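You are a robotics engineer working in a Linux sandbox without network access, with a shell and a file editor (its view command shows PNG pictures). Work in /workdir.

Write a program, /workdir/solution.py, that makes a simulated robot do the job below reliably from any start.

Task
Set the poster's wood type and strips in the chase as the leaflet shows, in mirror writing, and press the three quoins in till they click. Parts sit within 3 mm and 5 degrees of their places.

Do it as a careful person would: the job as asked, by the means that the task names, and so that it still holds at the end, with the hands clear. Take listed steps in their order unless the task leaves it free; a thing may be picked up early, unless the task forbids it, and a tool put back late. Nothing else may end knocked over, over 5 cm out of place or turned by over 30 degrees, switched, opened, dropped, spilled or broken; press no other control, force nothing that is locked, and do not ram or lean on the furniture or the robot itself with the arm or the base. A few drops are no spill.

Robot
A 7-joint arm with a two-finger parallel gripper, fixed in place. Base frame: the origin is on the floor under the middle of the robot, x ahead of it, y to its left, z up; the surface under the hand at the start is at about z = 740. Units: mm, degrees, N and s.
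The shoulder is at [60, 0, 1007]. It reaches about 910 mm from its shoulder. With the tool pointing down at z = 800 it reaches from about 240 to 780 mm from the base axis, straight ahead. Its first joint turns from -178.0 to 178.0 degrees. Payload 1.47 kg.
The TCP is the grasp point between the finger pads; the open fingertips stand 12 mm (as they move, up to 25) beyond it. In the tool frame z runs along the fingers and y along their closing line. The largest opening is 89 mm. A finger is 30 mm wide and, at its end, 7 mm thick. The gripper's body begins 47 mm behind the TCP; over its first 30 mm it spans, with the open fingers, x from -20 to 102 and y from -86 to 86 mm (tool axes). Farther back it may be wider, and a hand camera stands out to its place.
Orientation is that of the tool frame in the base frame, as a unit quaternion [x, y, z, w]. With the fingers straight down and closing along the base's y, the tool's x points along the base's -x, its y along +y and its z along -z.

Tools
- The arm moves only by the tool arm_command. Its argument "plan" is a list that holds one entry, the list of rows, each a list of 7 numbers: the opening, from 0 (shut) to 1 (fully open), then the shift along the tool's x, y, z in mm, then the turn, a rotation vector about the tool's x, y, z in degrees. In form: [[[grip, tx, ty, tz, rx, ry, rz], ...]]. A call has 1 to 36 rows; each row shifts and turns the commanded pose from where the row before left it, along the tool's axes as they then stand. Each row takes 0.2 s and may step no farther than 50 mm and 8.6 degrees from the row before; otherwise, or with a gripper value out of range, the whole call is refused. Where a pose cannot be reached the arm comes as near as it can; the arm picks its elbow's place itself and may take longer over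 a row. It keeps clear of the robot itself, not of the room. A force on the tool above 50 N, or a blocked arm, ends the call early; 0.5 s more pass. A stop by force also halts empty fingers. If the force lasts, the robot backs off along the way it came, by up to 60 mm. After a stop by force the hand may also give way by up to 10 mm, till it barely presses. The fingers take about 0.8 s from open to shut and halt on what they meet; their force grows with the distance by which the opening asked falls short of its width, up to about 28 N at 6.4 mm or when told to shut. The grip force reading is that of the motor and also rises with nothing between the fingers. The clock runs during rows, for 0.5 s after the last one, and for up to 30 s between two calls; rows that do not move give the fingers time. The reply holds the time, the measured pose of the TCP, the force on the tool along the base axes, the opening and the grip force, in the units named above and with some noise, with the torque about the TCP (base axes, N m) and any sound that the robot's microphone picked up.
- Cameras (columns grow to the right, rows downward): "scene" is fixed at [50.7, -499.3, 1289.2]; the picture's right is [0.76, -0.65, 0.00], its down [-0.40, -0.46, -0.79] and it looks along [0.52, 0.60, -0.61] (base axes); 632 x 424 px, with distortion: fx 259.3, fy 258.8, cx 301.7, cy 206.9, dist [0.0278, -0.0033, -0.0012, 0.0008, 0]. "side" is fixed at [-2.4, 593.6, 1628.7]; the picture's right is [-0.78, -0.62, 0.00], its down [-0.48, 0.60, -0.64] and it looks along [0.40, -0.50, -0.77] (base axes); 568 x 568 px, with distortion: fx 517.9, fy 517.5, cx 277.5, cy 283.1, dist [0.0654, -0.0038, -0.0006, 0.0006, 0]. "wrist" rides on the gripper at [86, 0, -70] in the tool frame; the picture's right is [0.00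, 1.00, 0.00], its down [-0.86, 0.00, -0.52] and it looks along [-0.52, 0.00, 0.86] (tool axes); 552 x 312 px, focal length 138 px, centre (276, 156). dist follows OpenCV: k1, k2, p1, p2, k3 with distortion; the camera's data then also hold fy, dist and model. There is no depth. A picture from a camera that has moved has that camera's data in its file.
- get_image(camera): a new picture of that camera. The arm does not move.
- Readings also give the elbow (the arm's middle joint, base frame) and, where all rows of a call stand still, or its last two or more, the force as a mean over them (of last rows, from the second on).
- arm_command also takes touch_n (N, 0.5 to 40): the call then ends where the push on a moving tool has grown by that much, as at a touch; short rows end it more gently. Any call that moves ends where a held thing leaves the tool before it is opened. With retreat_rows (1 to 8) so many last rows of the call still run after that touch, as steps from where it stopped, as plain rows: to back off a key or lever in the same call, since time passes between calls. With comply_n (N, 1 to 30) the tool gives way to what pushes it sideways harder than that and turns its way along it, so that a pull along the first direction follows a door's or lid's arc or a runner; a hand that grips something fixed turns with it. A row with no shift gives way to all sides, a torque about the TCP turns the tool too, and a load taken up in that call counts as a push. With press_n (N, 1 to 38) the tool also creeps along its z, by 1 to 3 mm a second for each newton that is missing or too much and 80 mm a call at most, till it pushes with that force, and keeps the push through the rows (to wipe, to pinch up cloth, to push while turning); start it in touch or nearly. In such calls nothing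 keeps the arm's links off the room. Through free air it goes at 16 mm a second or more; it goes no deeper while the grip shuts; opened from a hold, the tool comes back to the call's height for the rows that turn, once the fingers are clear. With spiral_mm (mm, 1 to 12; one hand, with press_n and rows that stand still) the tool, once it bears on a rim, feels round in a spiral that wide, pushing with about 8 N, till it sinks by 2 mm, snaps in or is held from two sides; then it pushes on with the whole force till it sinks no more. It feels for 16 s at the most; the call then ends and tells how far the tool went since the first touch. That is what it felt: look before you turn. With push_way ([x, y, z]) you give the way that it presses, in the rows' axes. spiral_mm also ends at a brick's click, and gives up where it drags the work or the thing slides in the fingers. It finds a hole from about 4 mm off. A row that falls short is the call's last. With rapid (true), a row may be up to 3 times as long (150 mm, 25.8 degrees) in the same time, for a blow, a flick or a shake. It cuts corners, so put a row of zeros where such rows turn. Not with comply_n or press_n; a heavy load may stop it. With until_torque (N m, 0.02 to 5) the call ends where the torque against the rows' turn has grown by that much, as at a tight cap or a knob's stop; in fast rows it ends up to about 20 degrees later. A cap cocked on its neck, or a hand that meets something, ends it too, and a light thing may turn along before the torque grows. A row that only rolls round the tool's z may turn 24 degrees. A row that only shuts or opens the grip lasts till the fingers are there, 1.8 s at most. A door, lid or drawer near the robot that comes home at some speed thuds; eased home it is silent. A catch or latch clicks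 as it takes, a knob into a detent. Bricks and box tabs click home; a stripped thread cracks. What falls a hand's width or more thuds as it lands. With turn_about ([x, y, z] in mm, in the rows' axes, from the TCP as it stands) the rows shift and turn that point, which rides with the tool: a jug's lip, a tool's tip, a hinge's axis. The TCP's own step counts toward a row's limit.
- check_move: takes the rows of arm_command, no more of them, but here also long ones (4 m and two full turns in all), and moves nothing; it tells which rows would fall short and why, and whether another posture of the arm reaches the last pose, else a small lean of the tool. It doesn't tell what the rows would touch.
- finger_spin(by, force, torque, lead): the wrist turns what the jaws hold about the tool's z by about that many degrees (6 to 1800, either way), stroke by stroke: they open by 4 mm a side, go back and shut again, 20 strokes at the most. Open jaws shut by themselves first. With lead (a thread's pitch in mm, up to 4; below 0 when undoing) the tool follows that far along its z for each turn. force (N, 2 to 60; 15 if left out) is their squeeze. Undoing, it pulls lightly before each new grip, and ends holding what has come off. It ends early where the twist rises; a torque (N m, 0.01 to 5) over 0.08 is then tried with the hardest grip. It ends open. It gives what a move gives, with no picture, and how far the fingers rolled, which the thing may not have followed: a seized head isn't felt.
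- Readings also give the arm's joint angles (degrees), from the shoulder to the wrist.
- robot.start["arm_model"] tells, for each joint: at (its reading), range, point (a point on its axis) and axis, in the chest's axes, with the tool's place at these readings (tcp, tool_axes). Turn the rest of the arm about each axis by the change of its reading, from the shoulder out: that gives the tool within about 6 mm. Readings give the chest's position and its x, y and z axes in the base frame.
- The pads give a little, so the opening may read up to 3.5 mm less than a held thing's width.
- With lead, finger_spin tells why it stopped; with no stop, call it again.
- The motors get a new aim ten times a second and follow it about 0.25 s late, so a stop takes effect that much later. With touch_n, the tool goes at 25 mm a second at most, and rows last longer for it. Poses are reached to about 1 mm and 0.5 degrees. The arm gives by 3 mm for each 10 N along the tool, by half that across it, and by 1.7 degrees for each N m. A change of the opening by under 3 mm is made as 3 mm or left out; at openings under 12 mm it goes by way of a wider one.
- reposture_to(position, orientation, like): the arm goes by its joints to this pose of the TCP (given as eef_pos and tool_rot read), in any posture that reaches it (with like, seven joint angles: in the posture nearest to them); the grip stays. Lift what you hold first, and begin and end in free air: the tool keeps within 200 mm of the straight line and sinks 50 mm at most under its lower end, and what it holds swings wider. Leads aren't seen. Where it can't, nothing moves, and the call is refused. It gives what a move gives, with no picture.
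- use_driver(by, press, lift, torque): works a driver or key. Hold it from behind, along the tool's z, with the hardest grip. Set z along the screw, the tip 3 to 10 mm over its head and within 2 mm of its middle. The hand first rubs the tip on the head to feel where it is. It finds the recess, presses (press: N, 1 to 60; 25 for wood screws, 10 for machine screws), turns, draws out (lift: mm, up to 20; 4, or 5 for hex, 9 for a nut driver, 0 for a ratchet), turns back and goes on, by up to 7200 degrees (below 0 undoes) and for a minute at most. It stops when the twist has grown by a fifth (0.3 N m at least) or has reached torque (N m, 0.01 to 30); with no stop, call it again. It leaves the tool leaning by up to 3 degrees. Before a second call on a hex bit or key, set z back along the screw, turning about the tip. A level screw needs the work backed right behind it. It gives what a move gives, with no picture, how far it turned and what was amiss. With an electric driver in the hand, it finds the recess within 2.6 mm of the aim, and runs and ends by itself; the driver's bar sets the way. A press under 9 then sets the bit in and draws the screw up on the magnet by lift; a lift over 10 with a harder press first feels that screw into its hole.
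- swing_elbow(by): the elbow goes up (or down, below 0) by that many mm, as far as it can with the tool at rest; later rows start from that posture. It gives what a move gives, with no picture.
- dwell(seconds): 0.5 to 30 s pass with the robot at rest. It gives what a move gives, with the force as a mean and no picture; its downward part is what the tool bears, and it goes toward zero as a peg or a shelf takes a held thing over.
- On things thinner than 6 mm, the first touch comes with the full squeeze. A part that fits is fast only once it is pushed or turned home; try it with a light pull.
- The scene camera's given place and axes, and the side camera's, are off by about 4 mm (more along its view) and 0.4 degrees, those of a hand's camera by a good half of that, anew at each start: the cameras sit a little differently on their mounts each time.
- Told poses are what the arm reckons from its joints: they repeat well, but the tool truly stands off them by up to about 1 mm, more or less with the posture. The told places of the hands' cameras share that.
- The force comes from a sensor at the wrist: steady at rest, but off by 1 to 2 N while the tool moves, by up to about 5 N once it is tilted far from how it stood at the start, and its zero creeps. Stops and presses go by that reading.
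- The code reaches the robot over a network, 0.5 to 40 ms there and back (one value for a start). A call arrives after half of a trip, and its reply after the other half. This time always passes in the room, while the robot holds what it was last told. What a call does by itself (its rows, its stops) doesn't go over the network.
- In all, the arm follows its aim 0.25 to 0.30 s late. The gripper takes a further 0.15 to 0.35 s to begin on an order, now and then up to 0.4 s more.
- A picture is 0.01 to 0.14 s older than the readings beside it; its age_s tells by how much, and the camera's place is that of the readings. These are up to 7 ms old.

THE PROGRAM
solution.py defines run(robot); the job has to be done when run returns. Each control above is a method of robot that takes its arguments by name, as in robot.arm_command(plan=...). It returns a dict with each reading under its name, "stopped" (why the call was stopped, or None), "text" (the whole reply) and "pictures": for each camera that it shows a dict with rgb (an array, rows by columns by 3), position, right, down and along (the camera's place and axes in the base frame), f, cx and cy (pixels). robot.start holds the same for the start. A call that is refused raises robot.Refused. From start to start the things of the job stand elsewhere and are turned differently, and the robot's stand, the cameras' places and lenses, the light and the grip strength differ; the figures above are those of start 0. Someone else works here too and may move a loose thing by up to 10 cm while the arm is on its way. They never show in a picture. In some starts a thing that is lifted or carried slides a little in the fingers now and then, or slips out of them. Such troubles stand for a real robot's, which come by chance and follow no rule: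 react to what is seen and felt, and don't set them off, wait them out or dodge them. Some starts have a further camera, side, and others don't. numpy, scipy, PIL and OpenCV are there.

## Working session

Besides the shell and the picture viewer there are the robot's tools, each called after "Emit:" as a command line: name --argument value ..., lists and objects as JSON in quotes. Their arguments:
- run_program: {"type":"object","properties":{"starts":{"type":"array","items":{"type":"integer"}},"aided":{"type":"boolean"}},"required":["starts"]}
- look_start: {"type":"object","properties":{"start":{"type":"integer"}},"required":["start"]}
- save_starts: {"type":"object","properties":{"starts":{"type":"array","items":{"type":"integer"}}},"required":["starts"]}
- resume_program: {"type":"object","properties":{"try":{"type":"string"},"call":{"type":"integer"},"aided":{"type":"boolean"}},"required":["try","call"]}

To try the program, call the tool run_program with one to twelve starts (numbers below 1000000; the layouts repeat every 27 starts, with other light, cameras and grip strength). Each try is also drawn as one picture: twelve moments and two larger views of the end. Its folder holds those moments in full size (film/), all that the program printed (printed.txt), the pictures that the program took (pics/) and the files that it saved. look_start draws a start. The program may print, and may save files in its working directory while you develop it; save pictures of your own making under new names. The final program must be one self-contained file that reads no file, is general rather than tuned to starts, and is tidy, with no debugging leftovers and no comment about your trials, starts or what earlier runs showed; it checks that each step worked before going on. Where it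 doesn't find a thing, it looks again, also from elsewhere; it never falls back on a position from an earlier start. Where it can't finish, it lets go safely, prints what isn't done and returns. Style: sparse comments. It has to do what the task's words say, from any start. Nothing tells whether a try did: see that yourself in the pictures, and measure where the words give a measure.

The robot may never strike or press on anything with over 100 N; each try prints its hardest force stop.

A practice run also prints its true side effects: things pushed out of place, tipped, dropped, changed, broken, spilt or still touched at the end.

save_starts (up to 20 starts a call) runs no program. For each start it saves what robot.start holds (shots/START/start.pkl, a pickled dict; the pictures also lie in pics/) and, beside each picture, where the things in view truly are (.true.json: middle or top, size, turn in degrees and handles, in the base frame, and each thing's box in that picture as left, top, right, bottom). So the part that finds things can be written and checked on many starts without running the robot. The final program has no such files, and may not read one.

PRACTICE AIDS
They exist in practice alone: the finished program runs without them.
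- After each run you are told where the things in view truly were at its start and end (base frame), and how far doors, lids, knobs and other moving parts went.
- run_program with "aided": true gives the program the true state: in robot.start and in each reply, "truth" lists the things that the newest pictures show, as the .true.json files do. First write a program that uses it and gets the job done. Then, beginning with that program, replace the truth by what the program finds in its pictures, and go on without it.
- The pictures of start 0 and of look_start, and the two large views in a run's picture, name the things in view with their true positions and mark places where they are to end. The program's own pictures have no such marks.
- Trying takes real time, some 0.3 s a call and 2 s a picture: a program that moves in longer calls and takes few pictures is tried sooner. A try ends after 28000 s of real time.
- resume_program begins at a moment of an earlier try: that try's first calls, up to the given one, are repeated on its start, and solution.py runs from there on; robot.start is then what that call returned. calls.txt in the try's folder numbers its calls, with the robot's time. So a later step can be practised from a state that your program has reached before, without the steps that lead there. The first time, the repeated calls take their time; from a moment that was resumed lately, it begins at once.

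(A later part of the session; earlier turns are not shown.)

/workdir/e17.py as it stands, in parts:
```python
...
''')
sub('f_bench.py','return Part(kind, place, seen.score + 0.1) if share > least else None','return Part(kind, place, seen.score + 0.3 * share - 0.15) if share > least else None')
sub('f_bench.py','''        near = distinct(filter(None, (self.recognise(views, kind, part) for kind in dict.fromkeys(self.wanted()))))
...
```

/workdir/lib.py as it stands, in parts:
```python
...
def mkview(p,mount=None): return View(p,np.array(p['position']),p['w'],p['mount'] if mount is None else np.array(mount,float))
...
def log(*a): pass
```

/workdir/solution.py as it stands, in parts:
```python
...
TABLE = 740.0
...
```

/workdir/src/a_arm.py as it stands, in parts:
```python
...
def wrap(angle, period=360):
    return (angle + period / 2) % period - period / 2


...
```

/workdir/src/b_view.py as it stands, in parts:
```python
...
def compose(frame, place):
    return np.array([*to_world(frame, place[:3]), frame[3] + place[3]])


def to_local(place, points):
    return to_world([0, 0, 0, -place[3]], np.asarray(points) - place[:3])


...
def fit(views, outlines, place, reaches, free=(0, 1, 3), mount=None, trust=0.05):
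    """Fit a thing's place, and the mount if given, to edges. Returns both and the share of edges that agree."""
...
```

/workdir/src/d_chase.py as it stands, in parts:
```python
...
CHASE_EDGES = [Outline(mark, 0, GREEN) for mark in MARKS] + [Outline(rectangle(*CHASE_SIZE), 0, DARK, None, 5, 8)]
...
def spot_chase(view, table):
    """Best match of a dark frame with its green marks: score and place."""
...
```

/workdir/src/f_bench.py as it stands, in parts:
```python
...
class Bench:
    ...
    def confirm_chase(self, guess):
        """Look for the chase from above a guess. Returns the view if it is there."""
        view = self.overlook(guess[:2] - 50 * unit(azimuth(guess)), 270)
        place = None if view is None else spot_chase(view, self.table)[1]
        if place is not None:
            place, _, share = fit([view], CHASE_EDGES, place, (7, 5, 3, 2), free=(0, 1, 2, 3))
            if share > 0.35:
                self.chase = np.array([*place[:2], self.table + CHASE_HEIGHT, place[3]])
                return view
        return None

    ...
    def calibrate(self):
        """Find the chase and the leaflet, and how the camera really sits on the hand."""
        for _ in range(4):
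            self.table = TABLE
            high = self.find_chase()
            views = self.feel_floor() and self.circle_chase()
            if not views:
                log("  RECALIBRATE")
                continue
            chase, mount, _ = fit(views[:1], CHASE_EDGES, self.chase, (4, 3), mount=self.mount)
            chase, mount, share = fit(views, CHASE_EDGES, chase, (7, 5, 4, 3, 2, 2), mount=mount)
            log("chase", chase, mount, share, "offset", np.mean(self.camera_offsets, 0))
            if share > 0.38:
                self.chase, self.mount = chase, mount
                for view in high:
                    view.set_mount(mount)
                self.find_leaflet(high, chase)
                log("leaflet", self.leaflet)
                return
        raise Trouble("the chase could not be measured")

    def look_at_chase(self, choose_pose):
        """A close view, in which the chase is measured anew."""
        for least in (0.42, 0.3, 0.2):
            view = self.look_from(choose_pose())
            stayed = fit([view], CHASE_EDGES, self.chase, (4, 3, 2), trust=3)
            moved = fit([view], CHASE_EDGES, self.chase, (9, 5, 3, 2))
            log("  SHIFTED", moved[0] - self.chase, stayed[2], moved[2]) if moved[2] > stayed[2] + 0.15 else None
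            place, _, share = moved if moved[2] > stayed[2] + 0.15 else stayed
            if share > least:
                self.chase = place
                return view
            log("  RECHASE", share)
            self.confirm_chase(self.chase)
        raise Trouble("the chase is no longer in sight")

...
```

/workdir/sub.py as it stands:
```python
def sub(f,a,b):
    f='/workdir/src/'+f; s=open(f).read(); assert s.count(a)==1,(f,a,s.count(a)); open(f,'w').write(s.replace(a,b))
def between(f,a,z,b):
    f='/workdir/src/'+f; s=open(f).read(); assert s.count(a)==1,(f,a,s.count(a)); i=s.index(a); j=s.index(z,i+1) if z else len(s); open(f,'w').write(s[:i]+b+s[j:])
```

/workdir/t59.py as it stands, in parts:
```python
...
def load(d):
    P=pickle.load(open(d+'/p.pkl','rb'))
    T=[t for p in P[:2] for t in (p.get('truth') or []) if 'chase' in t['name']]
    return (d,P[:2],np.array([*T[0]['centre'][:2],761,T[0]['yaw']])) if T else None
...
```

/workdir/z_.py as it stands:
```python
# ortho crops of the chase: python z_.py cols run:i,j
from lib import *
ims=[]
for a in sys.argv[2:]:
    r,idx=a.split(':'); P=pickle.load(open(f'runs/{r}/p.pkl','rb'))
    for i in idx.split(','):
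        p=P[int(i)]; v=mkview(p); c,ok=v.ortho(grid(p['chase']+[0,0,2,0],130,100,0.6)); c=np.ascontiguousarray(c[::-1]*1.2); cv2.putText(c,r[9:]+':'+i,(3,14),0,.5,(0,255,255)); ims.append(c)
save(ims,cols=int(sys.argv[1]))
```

```bash
cd /workdir && cat src/d_chase.py && sed -n 1,174p src/b_view.py
```

```text
# The chase's own frame: x to the right, y towards the head, z from the top of its walls.
CHASE_SIZE, CHASE_HEIGHT, CHASE_DEPTH = (245.0, 185.0), 21.0, 16.0
LEFT, HEAD = -108.8, 78.9
MARKS = [rectangle(4.2, 58.5, 115.9, 10.2), rectangle(44.2, 4.2, -55.9, -86.2), rectangle(44.2, 4.2, 36.4, -86.2)]
CHASE_EDGES = [Outline(mark, 0, GREEN) for mark in MARKS] + [Outline(rectangle(*CHASE_SIZE), 0, DARK, None, 5, 8)]


def walls(chase):
    return [Part(SimpleNamespace(size=np.array([length, 14.0]), top=CHASE_HEIGHT),
                 compose(chase, [side * x, side * y, -CHASE_HEIGHT, yaw]))
            for length, x, y, yaw in ((245, 0, 85.7, 0), (185, 115.6, 0, 90)) for side in (-1, 1)]


def turned(polygons, angle):
    return [polygon @ np.array([unit(angle), unit(angle + 90)]) for polygon in polygons]


def spot_chase(view, table):
    """Best match of a dark frame with its green marks: score and place."""
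    cell = 3.0
    points = grid([*view.position[:2], table + CHASE_HEIGHT, 0], 480, 480, cell)
    colours, valid = view.ortho(points)
    light = np.log(colours + 12)
    dark = light @ np.float32(DARK)
    green = cv2.morphologyEx(light @ np.float32(GREEN), cv2.MORPH_TOPHAT, np.ones((5, 5)))
    green = np.minimum(green, 0.4) * (valid & (colours[..., 1] > colours[..., 0]))
    best = (0.0, None)
    for yaw in range(0, 360, 4):
        inner, outer, around, *marks = (paint(turned([shape], yaw), 168, 168, cell) for shape in (
            *(rectangle(245 + more, 185 + more) for more in (-27, 0, 24)), *MARKS))
        frame, margin = outer - inner, around - outer
        contrast = cv2.filter2D(dark, -1, frame / frame.sum() - margin / margin.sum())
        marked = np.prod([cv2.filter2D(green, -1, mark / mark.sum()) + 0.02 for mark in marks], 0)
        score = np.sqrt(np.maximum(contrast, 0)) * np.cbrt(marked)
        at = np.unravel_index(score.argmax(), score.shape)
        if score[at] > best[0]:
            best = (score[at], np.array([*points[at], yaw]))
    return best


LEAFLET_WIDTH, LEAFLET_HEIGHT, LEAFLET_LEAN = 416.0, 262.0, 0.58


def spot_leaflet(view, chase):
    """The middle of the leaflet's lower edge, with x pointing behind it: score and place."""
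    cell, best = 3.0, (0.0, None)
    edge = np.r_[[-1.0] * 16, [1.0] * round(LEAFLET_WIDTH / cell), [-1.0] * 16][:, None] * cell / LEAFLET_WIDTH
    for yaw in azimuth(chase) + np.arange(-45, 45, 1.0):
        points = grid([*(chase[:2] + 220 * unit(yaw)), chase[2] - CHASE_HEIGHT, yaw], 135, 420, cell)
        colours, valid = view.ortho(points)
        white = np.log(colours.min(2) + 12)
        rise = np.clip(white[:, 2:] - white[:, :-2], 0, 0.8) * valid[:, 2:] * valid[:, :-2]
        score = cv2.filter2D(rise, -1, edge, borderType=cv2.BORDER_CONSTANT)
        at = np.unravel_index(score.argmax(), score.shape)
        if score[at] > best[0]:
            best = (score[at], np.array([*points[:, 1:-1][at], yaw]))
    return best


def centre_leaflet(views, leaflet):
    """Shift the leaflet's place along its lower edge till the sides of its sheet and its foot match."""
    shifts, width = np.arange(-35, 36), round(LEAFLET_WIDTH)
    out, along = np.meshgrid(np.arange(5, 110, 3.0), np.arange(-36, width + 37) - width / 2)
    sheet, foot = np.dstack([out * LEAFLET_LEAN, along, out]), np.dstack([out, along, 0 * out])
    points, rise = to_world(leaflet, np.hstack([sheet, foot])), 0
    for view in views:
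        colours, valid = view.ortho(points)
        white = np.log(colours.min(2) + 12)
        rise = rise + ((white[2:] - white[:-2]) * valid[2:] * valid[:-2]).sum(1)
    best = gaussian_filter(rise[:len(shifts)] - rise[width:], 2).argmax()
    return compose(leaflet, [0, shifts[best], 0, 0])


class Slot:
    """Where a part belongs, packed towards the head and the left.

    Its neighbours stand `beside` above the walls. The fingers have room to take it anew `aside` from here,
    where it rests `rest` above the floor.
    """

    def __init__(self, name, x, y, yaw=0.0, beside=7.0, aside=16.0, rest=0.0):
        self.kind, self.beside, self.aside, self.rest = KINDS[name], beside, aside, rest
        self.place = np.array([x, y, -CHASE_DEPTH, yaw])
        self.is_quoin = "quoin" in name
        self.along, self.across = (90, 180) if yaw else (180, 90)
        self.is_strip = not (self.kind.is_type or self.is_quoin)
        self.is_narrow = self.kind.size[1] < 12
        self.clicked = False
        self.outlines = self.kind.outlines
        if self.is_strip:
            body = Outline(rectangle(*self.kind.size[:2]), self.kind.size[2], WARM, None, 3.0, 1.5)
            self.outlines = [body.facing(unit(-yaw), unit(-90 - yaw))]

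    def at(self, chase, offset, z=0.0):
        return compose(chase, self.place + [*offset[:2], z, offset[2]])

    def is_near(self, chase, place):
        return np.abs(self.offset(chase, place)).max() < 25

    def offset(self, chase, place):
        turn = wrap(place[3] - chase[3] - self.place[3], self.kind.period)
        return np.r_[to_local(chase, place[:3])[:2] - self.place[:2], turn]


def forme():
    """The slots in the order of the leaflet."""
    left, on_lugs = LEFT + 17, dict(aside=17.7, rest=6)
    slots = [Slot("dark strip", LEFT + 8.5, HEAD - 68.5, 90, beside=0, aside=36)]
    y = HEAD
    for line, room in ((["long strip"], dict(beside=0)), (["hare", *"NEPO"], {}), (["reglet"], dict(aside=24)),
                       ("OIDUTS", {}), (["rule"], {}), (["long strip"], on_lugs)):
        x, depth = left, KINDS[line[0]].size[1]
        for name in line:
            length = KINDS[name].size[0]
            slots.append(Slot(name, x + length / 2, y - depth / 2, **room))
            x += length
        y -= depth
    return slots + [Slot("dark strip", left + 162 + 8.5, HEAD - 68.5, 90, **on_lugs), Slot("short quoin", -55.9, -68.9),
                    Slot("short quoin", 36.4, -68.9), Slot("long quoin", 98.6, 10.2, 90)]


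MOUNT_WEIGHTS = np.array([1.0, 1.0, 0.4, 12, 12, 12])


def unobstructed(aside, below, opening):
    """Whether a pixel, counted from the picture's middle, shows the room and not the hand."""
    fingers = (below > 7) & (aside > 0.55 * opening - 6) & (aside < 0.72 * opening + 16 + 0.75 * below)
    return ~fingers & (below < 88) & (below > -154) & (aside < 273)


def would_see(pose, points):
    x, y, z = (attitude(pose).inv().apply(points - pose[:3]) - CAMERA).T
    scale = 145 / (0.86 * z - 0.52 * x)
    return unobstructed(np.abs(y) * scale, (-0.86 * x - 0.52 * z) * scale, OPEN).all()


class View:
    """A wrist picture. The mount is the camera's offset from its told place (mm, degrees)."""

    def __init__(self, picture, position, opening, mount):
        self.rgb = picture["rgb"].astype(np.float32)
        self.told = position
        self.told_axes = Rotation.from_matrix(np.transpose([picture[k] for k in ("right", "down", "along")]))
        self.focal = picture["f"]
        self.middle = np.array([picture["cx"], picture["cy"]]) - 0.5
        self.set_mount(mount)
        rows, columns = np.indices(self.rgb.shape[:2])
        self.clear = unobstructed(np.abs(columns - self.middle[0]), rows - self.middle[1], opening)
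        self.channels = {}

    def set_mount(self, mount):
        self.position = self.told + self.told_axes.apply(mount[:3])
        self.axes = (self.told_axes * Rotation.from_rotvec(mount[3:], degrees=True)).as_matrix()

    def project(self, points):
        local = (points - self.position) @ self.axes
        return self.focal * local[..., :2] / np.maximum(local[..., 2:], 1.0) + self.middle

    def sees(self, points):
        pixels = self.project(points)
        return map_coordinates(self.clear, [pixels[..., 1], pixels[..., 0]], order=0)

    def channel(self, weights):
        if weights not in self.channels:
            self.channels[weights] = gaussian_filter(self.rgb @ np.float32(weights), 0.5)
        return self.channels[weights]

    def ortho(self, points):
        """The picture's colours at a grid of points, and where they are valid."""
        pixels = self.project(points).astype(np.float32)
        return cv2.remap(self.rgb, pixels, None, cv2.INTER_LINEAR), self.sees(points)

    def warp(self, weights, place, count, cell):
        """One channel on a level square grid of 2 * count + 1 cells around a place."""
        steps = np.array([[*unit(place[3]), 0], [*unit(place[3] + 90), 0]]) * cell
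        plane = np.vstack([steps, place[:3] - self.position - count * steps.sum(0)]) @ self.axes
        lens = np.array([[self.focal, 0, self.middle[0]], [0, self.focal, self.middle[1]], [0, 0, 1]])
        return cv2.warpPerspective(self.channel(weights), lens @ plane.T, (2 * count + 1,) * 2,
                                   flags=cv2.INTER_LINEAR | cv2.WARP_INVERSE_MAP, borderMode=cv2.BORDER_REPLICATE)


def greyness(views, points):
    """The share of the points that show the grey table, not wood, in at least one view."""
    grey, seen = np.any([((rgb[..., 2] > 0.65 * rgb[..., 0]) & seen, seen)
                         for rgb, seen in (view.ortho(points[None]) for view in views)], 0)
    return grey.sum() / max(seen.sum(), 1)


def to_world(place, points):
    """Points of a thing at place (x, y, z, yaw) in the base frame."""
    return Rotation.from_euler("z", place[3], degrees=True).apply(np.reshape(points, (-1, 3))).reshape(
        np.shape(points)) + place[:3]


def compose(frame, place):
    return np.array([*to_world(frame, place[:3]), frame[3] + place[3]])


def to_local(place, points):
    return to_world([0, 0, 0, -place[3]], np.asarray(points) - place[:3])


def grid(place, half_x, half_y, cell):
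    xs, ys = (np.arange(-round(half / cell), round(half / cell) + 1) * cell for half in (half_x, half_y))
    return to_world(place, np.dstack([*np.meshgrid(xs, ys), np.zeros((len(ys), len(xs)))]))


def rectangle(length, width, x=0.0, y=0.0):
    return np.array([[-1, -1], [1, -1], [1, 1], [-1, 1]]) * [length / 2, width / 2] + [x, y]


class Outline:
    """Sample points along a counter-clockwise polygon whose inside is brighter in the given channel.

    Where the camera looks at its side wall, the edge seen lies `wall` lower (None: not used).
    """

    def __init__(self, polygon, z, weights, wall=0.0, spacing=2.0, margin=1.0):
        points, normals = [], []
        for a, b in zip(polygon, np.roll(polygon, -1, 0)):
            length = np.linalg.norm(b - a)
            along, inner = (b - a) / length, max(length - 2 * margin, 0)
            count = max(int(inner / spacing) + 1, 8 if inner > 1 and len(polygon) == 4 else 1)
            for t in (np.arange(count) + 0.5) / count - 0.5:
                points.append([*((a + b) / 2 + along * t * inner), z])
                normals.append([along[1], -along[0], 0])
        self.points, self.normals = np.array(points), np.array(normals)
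        self.weights, self.wall, self.spacing = weights, wall, spacing

    def facing(self, *directions):
        """Keep only the edges that look in the given directions."""
        keep = (self.normals[:, :2] @ np.transpose(directions)).max(1) > 0.9
        self.points, self.normals = self.points[keep], self.normals[keep]
        return self

    def search(self, view, place, reach):
        """Model points, the pixels where their edges show, the edges' normals, and how many were in sight."""
        points, normals = self.points.copy(), self.normals
        eye = to_local(place, view.position) - points
        facing = (eye * normals).sum(1) / eye[:, 2]
        points[facing > 0, 2] -= self.wall or 0
        world = to_world(place, points)
        keep = view.sees(world) & ((self.wall is not None) | (facing < 0.04))
        points, normals, world = points[keep], normals[keep], world[keep]
        pixels = view.project(world)
        along = view.project(to_world(place, points + 0.1 * np.cross([0, 0, 1], normals))) - pixels
        across = along[:, ::-1] * [-1, 1] / np.linalg.norm(along, axis=1)[:, None]
        offsets = np.arange(-reach - 0.5, reach + 0.51, 0.5)
        line = pixels[:, None] + offsets[:, None] * across[:, None]
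        image = view.channel(self.weights)
        inside, outside = (map_coordinates(image, np.moveaxis(line + s * across[:, None], 2, 0)[::-1],
                                           order=1, mode="nearest") for s in (-0.6, 0.6))
        # Pool neighbours along the same edge against grain.
        pool = (cdist(points, points) < 2.5 * self.spacing) & (normals @ normals.T > 0.9)
        drop = pool @ (inside - outside) / pool.sum(1, keepdims=True)
        best = 1 + drop[:, 1:-1].argmax(1)
        before, peak, after = (drop[np.arange(len(best)), best + k] for k in (-1, 0, 1))
        shift = offsets[best] + 0.25 * (before - after) / np.minimum(before - 2 * peak + after, -1e-6)
        good = (peak > 4) & (peak >= before) & (peak >= after)
        return points[good], (pixels + shift[:, None] * across)[good], across[good], len(points)


def fit(views, outlines, place, reaches, free=(0, 1, 3), mount=None, trust=0.05):
    """Fit a thing's place, and the mount if given, to edges. Returns both and the share of edges that agree."""
    place, free = np.array(place, float), list(free)
    x = begin = np.r_[place[free], [] if mount is None else mount]

    def apply(x):
        place[free] = x[:len(free)]
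        for view in views if mount is not None else ():
            view.set_mount(x[len(free):])

    def misses(x):
        apply(x)
        gaps = [((view.project(to_world(place, points)) - pixels) * across).sum(1)
                for view, points, pixels, across in found]
        return np.concatenate(gaps)

    def cost(x):
        gaps = misses(x)
        prior = [] if mount is None else x[len(free):] * MOUNT_WEIGHTS
        return np.r_[gaps / (1 + (gaps / 0.4) ** 2) ** 0.25, trust * (x - begin), prior]

    for reach in reaches:
        apply(x)
        found, expected = [], 0
        for view in views:
            *edges, counts = zip(*(outline.search(view, place, reach) for outline in outlines))
            found.append((view, *map(np.concatenate, edges)))
            expected += sum(counts)
        x = least_squares(cost, x, max_nfev=12).x
    agreeing = np.sum(np.abs(misses(x)) < 0.7)
    return place, x[len(free):], agreeing / max(expected, 12)
```

```bash
cd /workdir && sed -n 1,75p runs/045_start2048/log.txt | cut -c1-150 | sed 's/  */ /g' | grep -E "strip|NUDGE|feel|RECHASE|SLIP|SEARCH|LOST|stage|BUMP" | head -50; python z_.py 4 045_start2047:63,64,65,66
```

```text
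[46|117] dark strip [ 637.7 276.7 744.2 141.9]
[48|121] z dark strip -2.30 4 0.89
[48|121] seen dark strip [ 637.8 276.7 744.2 141.6] 0.85 0.90 [ 0. 0. 0. -0.3]
[49|127] RECHASE 0.29
[51|133] stage 0.00 16.60
[51|140] feel [-1.8 1.3 1.6 0.6] 2
[51|144] feel [-4.8 -0.7 0.3 0.8] 2
[52|148] RECHASE 0.39
[54|152] set dark strip [ 0.4 -0. -0.5] 1.00
[54|152] long strip [ 529.4 210.6 744.2 133.3]
[56|156] seen long strip [ 530.1 210.6 744.2 133.8] 0.93 0.95 [ 0.7 -0. 0. 0.5]
[57|164] stage 0.00 16.60
[57|169] SLIP 0.00 [ 372.3 417.9 791. 134. 0. 0. ]
[57|169] LOST long strip
[58|172] SEARCH 1 [(array([ 372.3, 417.9, 744.2, 133.3]), np.float64(0.97)), (array([ 657.5, 328.7, 744.2, 133.3]), np.float64(0.95))]
[58|172] long strip [ 372.3 417.9 744.2 133.3]
[60|176] z long strip 2.60 5 0.97
[60|176] seen long strip [ 371.2 417.9 745.2 133.4] 0.94 0.92 [-1.2 0.1 1. 0. ]
[60|176] z dark strip 3.10 5 0.95
[60|176] seen dark strip [ 364.6 427.7 745.2 133.8] 0.65 0.94 [-7.8 9.8 1. 0.5]
[61|178] set long strip [ 4.3 -11.9 -0.4] 1.00
[61|179] NUDGE 90
[61|184] feel [ 1.9 -1.3 -0.2 0.8] 2
[62|187] set long strip [ 4. 0.4 0.1] 1.00
[67|214] stage 0.00 41.90
[67|221] feel [ 0. -1.1 0.1 0.9] 2
[67|225] feel [-1.3 -0.9 0.3 0.9] 2
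[71|241] stage 0.00 41.90
[71|248] feel [-0. -1.1 0.1 1.6] 2
[71|252] feel [ 0.2 -0.6 0.1 0.8] 2
[75|268] stage 0.00 41.90
[75|275] feel [ 0.4 -1.3 -0.3 0.9] 2
[75|279] feel [ 0. -0.9 0.1 0.7] 2
```

View /workdir/v/a.png

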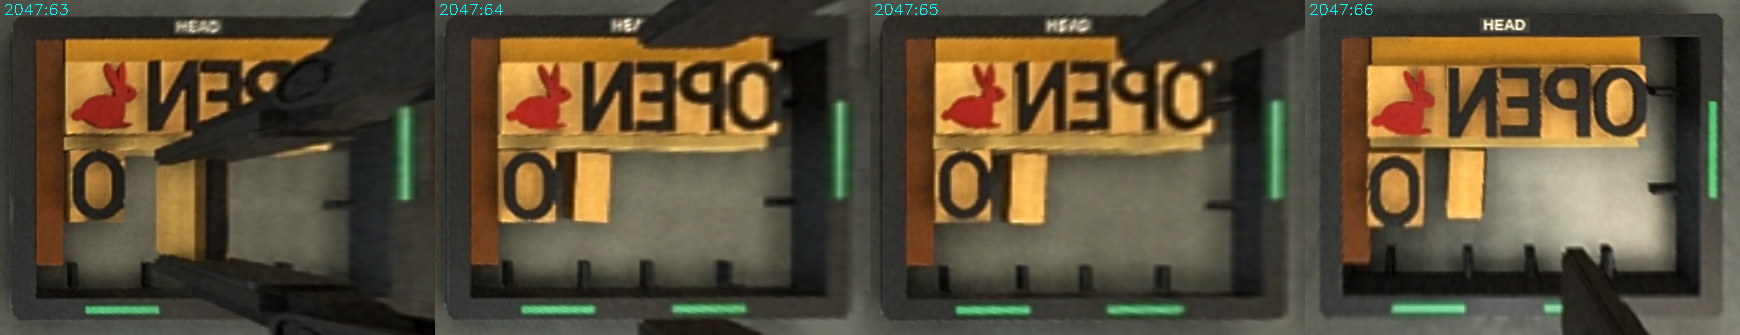

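```bash
cd /workdir && cat lib.py z_.py && python - <<'E'
import pickle, numpy as np
np.set_printoptions(precision=1, suppress=True)
P=pickle.load(open('runs/045_start2048/p.pkl','rb'))
from lib import *
for i in range(47,len(P)):
    T=P[i]['truth']
    if not T: continue
    ch=[t for t in T if 'chase' in t['name']]
    if not ch: continue
    c=np.array([*ch[0]['centre'][:2],761,ch[0]['yaw']])
    d=[to_local(c,t['centre'])[:2] for t in T if 'dark' in t['name']]
    d=[x for x in d if abs(x[0]+100)<20 and abs(x[1])<40]
    if d and (i<66 or i%12==0): print(i+1,d[0], c)
P=pickle.load(open('runs/045_start2047/p.pkl','rb'))
for i in range(62,70):
    print(i+1,[(np.round(t['centre'],1),round(t['yaw']),round(t['tilt'])) for t in P[i]['truth'] if 'letter i' in t['name']])
E
```

```text
import pickle,glob,sys,time
from PIL import Image
for _f in sorted(glob.glob('/workdir/src/[a-h]_*.py')): exec(compile(open(_f).read(),_f,'exec'))
np.set_printoptions(precision=2,suppress=True,linewidth=200)
def save(ims,name='v/a.png',cols=1):
    ims=[np.clip(i,0,255).astype(np.uint8) for i in ims]; ims=[np.dstack([i]*3) if i.ndim==2 else i for i in ims]
    h=max(i.shape[0] for i in ims); w=max(i.shape[1] for i in ims); W=np.zeros((h*(-(-len(ims)//cols)),w*cols,3),np.uint8)
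    for k,i in enumerate(ims): W[h*(k//cols):h*(k//cols)+i.shape[0],w*(k%cols):w*(k%cols)+i.shape[1]]=i
    Image.fromarray(W).save(name)
def tname(t):
    n=t['name']
    if 'hare' in n: return 'hare'
    if 'letter' in n: return n.split()[2].upper()
    if 'furniture' in n: return n.split()[0]+' strip'
    return 'chase' if 'chase' in n else n
def mkview(p,mount=None): return View(p,np.array(p['position']),p['w'],p['mount'] if mount is None else np.array(mount,float))
def draw(v,polys,k=3,col=(0,255,255),im=None):
    im=cv2.resize(v.rgb,None,fx=k,fy=k,interpolation=cv2.INTER_CUBIC) if im is None else im
    for p in polys: cv2.polylines(im,[np.int32(((v.project(p)+.5)*k-.5)*16)],True,col,1,cv2.LINE_AA,4)
    return im
def box3(place,l,w,z,x=0,y=0): return to_world(place,np.c_[rectangle(l,w,x,y),np.full(4,z)])
def log(*a): pass
# ortho crops of the chase: python z_.py cols run:i,j
from lib import *
ims=[]
for a in sys.argv[2:]:
    r,idx=a.split(':'); P=pickle.load(open(f'runs/{r}/p.pkl','rb'))
    for i in idx.split(','):
        p=P[int(i)]; v=mkview(p); c,ok=v.ortho(grid(p['chase']+[0,0,2,0],130,100,0.6)); c=np.ascontiguousarray(c[::-1]*1.2); cv2.putText(c,r[9:]+':'+i,(3,14),0,.5,(0,255,255)); ims.append(c)
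save(ims,cols=int(sys.argv[1]))
52 [-99.1    5.34] [409. 463. 761. 134.]
53 [-99.1    5.34] [409. 463. 761. 134.]
54 [-99.1    5.34] [409. 463. 761. 134.]
55 [-99.1    5.34] [409. 463. 761. 134.]
56 [-99.1    5.34] [409. 463. 761. 134.]
57 [-99.1    5.34] [409. 463. 761. 134.]
58 [-99.1    5.34] [409. 463. 761. 134.]
59 [-99.1    5.34] [409. 463. 761. 134.]
60 [-99.1    5.34] [409. 463. 761. 134.]
61 [-99.1    5.34] [409. 463. 761. 134.]
62 [-99.1    5.34] [409. 463. 761. 134.]
63 [-99.1    5.34] [409. 463. 761. 134.]
64 [-99.1    5.34] [409. 463. 761. 134.]
65 [-99.1    5.34] [409. 463. 761. 134.]
66 [-99.1    5.34] [409. 463. 761. 134.]
73 [-99.82   6.04] [409. 463. 761. 134.]
85 [-99.82   6.04] [409. 463. 761. 134.]
97 [-99.82   6.04] [409. 463. 761. 134.]
109 [-99.82   6.04] [409. 463. 761. 134.]
121 [-99.82   6.04] [409. 463. 761. 134.]
133 [-99.82   6.04] [409. 463. 761. 134.]
145 [-99.82   6.04] [409. 463. 761. 134.]
63 [(array([369., 501., 756.]), 40, 0)]
64 [(array([451., 227., 794.]), 87, 0)]
65 [(array([463., 214., 752.]), 25, 90)]
66 [(array([463., 214., 752.]), 25, 90)]
67 [(array([463., 214., 752.]), 25, 90)]
68 [(array([463., 214., 752.]), 25, 90)]
69 [(array([463., 214., 752.]), 25, 90)]
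70 [(array([463., 214., 752.]), 25, 90)]
```

```bash
cd /workdir && cat > t_ms.py <<'E'
from lib import *
import re
from multiprocessing import Pool
def one(d):
    P=pickle.load(open(d+'/p.pkl','rb')); L=open(d+'/log.txt').read()
    out=[]
    for m in re.finditer(r'\[(\d+)\|\d+\] (floor|moved)',L):
        p=P[int(m.group(1))-1]; v=mkview(p,np.zeros(6))
        ch=[t for t in p['truth'] or [] if 'chase' in t['name']]
        if not ch: continue
        c=np.array([*ch[0]['centre'][:2],761,ch[0]['yaw']])
        s=spot_chase(v,740)[1]
        if s is None: continue
        a=fit([v],CHASE_EDGES,s,(7,5,3,2),free=(0,1,2,3))
        fs=[fit([v],CHASE_EDGES,compose(s,[x,y,0,0]),(5,3,2),free=(0,1,2,3)) for x in (0,-8,8) for y in (0,-8,8)]
        b=max(fs+[a],key=lambda r:r[2])
        e=lambda r:np.r_[to_local(c,r[0][:3]),wrap(r[0][3]-c[3]),r[2]]
        out.append((d[5:],to_local(c,s[:3])[:2],e(a),e(b)))
    return out
ds=sorted(glob.glob('runs/04[45]_start*')+glob.glob('runs/03[89]_start*'))
with Pool(8) as pool: R=sum(pool.map(one,ds),[])
A=np.array([r[2] for r in R]);B=np.array([r[3] for r in R]);S=np.array([r[1] for r in R])
print(len(R),'spot',np.abs(S).max(0),'\nA',np.abs(A).max(0),A[:,4].min(),'\nB',np.abs(B).max(0),B[:,4].min(), np.percentile(B[:,4],[5,25,50]))
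for r in R:
    if np.abs(r[2][:2]).max()>4 or np.abs(r[3][:2]).max()>4 or r[3][4]<.5: print(*r)
E
nproc; time python t_ms.py; grep -h "\] chase" runs/0{37,38,39,44,45}_start*/log.txt | sed 's/.*\] \([0-9.]*\) offset.*/\1/' | sort -n | head -12 | tr '\n' ' '
```

```text
2
110 spot [13.33  6.19] 
A [14.46 11.56 16.74  0.68  1.  ] 0.3879310344827586 
B [2.99 5.71 6.83 0.71 1.  ] 0.5873925501432665 [0.64 0.77 0.94]
045_start2048 [-11.83  -1.19] [-5.83 11.56 16.74 -0.31  0.71] [-0.19  0.52  2.87 -0.24  0.81]
045_start2048 [-12.85  -0.12] [-14.46  -0.16   2.81  -0.39   0.41] [-0.38 -0.49  2.07 -0.23  0.71]
045_start2048 [-13.33  -1.03] [-14.17  -0.22   3.02  -0.34   0.46] [-0.17 -0.56  2.4  -0.26  0.69]
045_start2048 [-11.52  -1.92] [-14.39  -0.09   3.5   -0.28   0.39] [-0.12 -0.65  2.45 -0.22  0.63]
045_start2049 [3.06 1.18] [  5.67  -1.66 -15.24  -0.04   0.47] [-0.96  0.66 -0.24 -0.16  0.6 ]
045_start2049 [3.01 0.9 ] [  5.69  -1.8  -15.55  -0.04   0.51] [-0.66  0.56 -0.3  -0.25  0.71]
045_start2049 [3.14 1.75] [  5.32  -1.75 -14.88  -0.01   0.46] [-1.22  0.54 -0.11 -0.16  0.62]
045_start2051 [ 0.97 -4.4 ] [ 1.32 -4.53 -3.07  0.15  0.76] [ 1.32 -4.53 -3.07  0.15  0.76]
045_start2051 [ 0.68 -1.92] [ 1.12 -4.03 -3.06  0.04  0.79] [ 1.12 -4.02 -3.07  0.04  0.79]
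045_start2052 [ 2.12 -5.24] [-0.46 -5.71 -1.82  0.3   0.71] [-0.46 -5.71 -1.82  0.3   0.71]
045_start2052 [ 1.96 -5.1 ] [-0.39 -5.61 -1.86  0.31  0.7 ] [-0.38 -5.61 -1.85  0.31  0.71]
0.43 0.53 0.59 0.63 0.66 0.66 0.67 0.70 0.72 0.72 0.76 0.76 
real	2m2.315s
user	3m41.047s
sys	0m3.021s
```

```bash
cd /workdir && python - <<'E'
from sub import *
sub('f_bench.py','''            place, _, share = fit([view], CHASE_EDGES, place, (7, 5, 3, 2), free=(0, 1, 2, 3))
            if share > 0.35:''','''            starts = (compose(place, [x, y, 0, 0]) for x, y in product((0, -8, 8), repeat=2))
            fits = (fit([view], CHASE_EDGES, start, (5, 3, 2), free=(0, 1, 2, 3)) for start in starts)
            place, _, share = max(fits, key=lambda result: result[2])
            if share > 0.35:''')
sub('f_bench.py','''            if share > 0.38:
''','''            if share > least:
''')
sub('f_bench.py','''        for _ in range(4):
            self.table = TABLE''','''        for least in (0.5, 0.5, 0.45, 0.38, 0.38):
            self.table = TABLE''')
E
python final.py && python -c "import ast;ast.parse(open('solution.py').read())" && wc -l solution.py && grep -n "log\b\|log(\|log_\|# dev\|truth\|pickle\|traceback" solution.py; cp solution.py old/final_046.py
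```

```text
once []
1484 lines; longest 131
1484 solution.py
506:    light = np.log(colours + 12)
534:        white = np.log(colours.min(2) + 12)
551:        white = np.log(colours.min(2) + 12)
1030:            light = cv2.blur(np.log(colours + 20), (2, 2))
```

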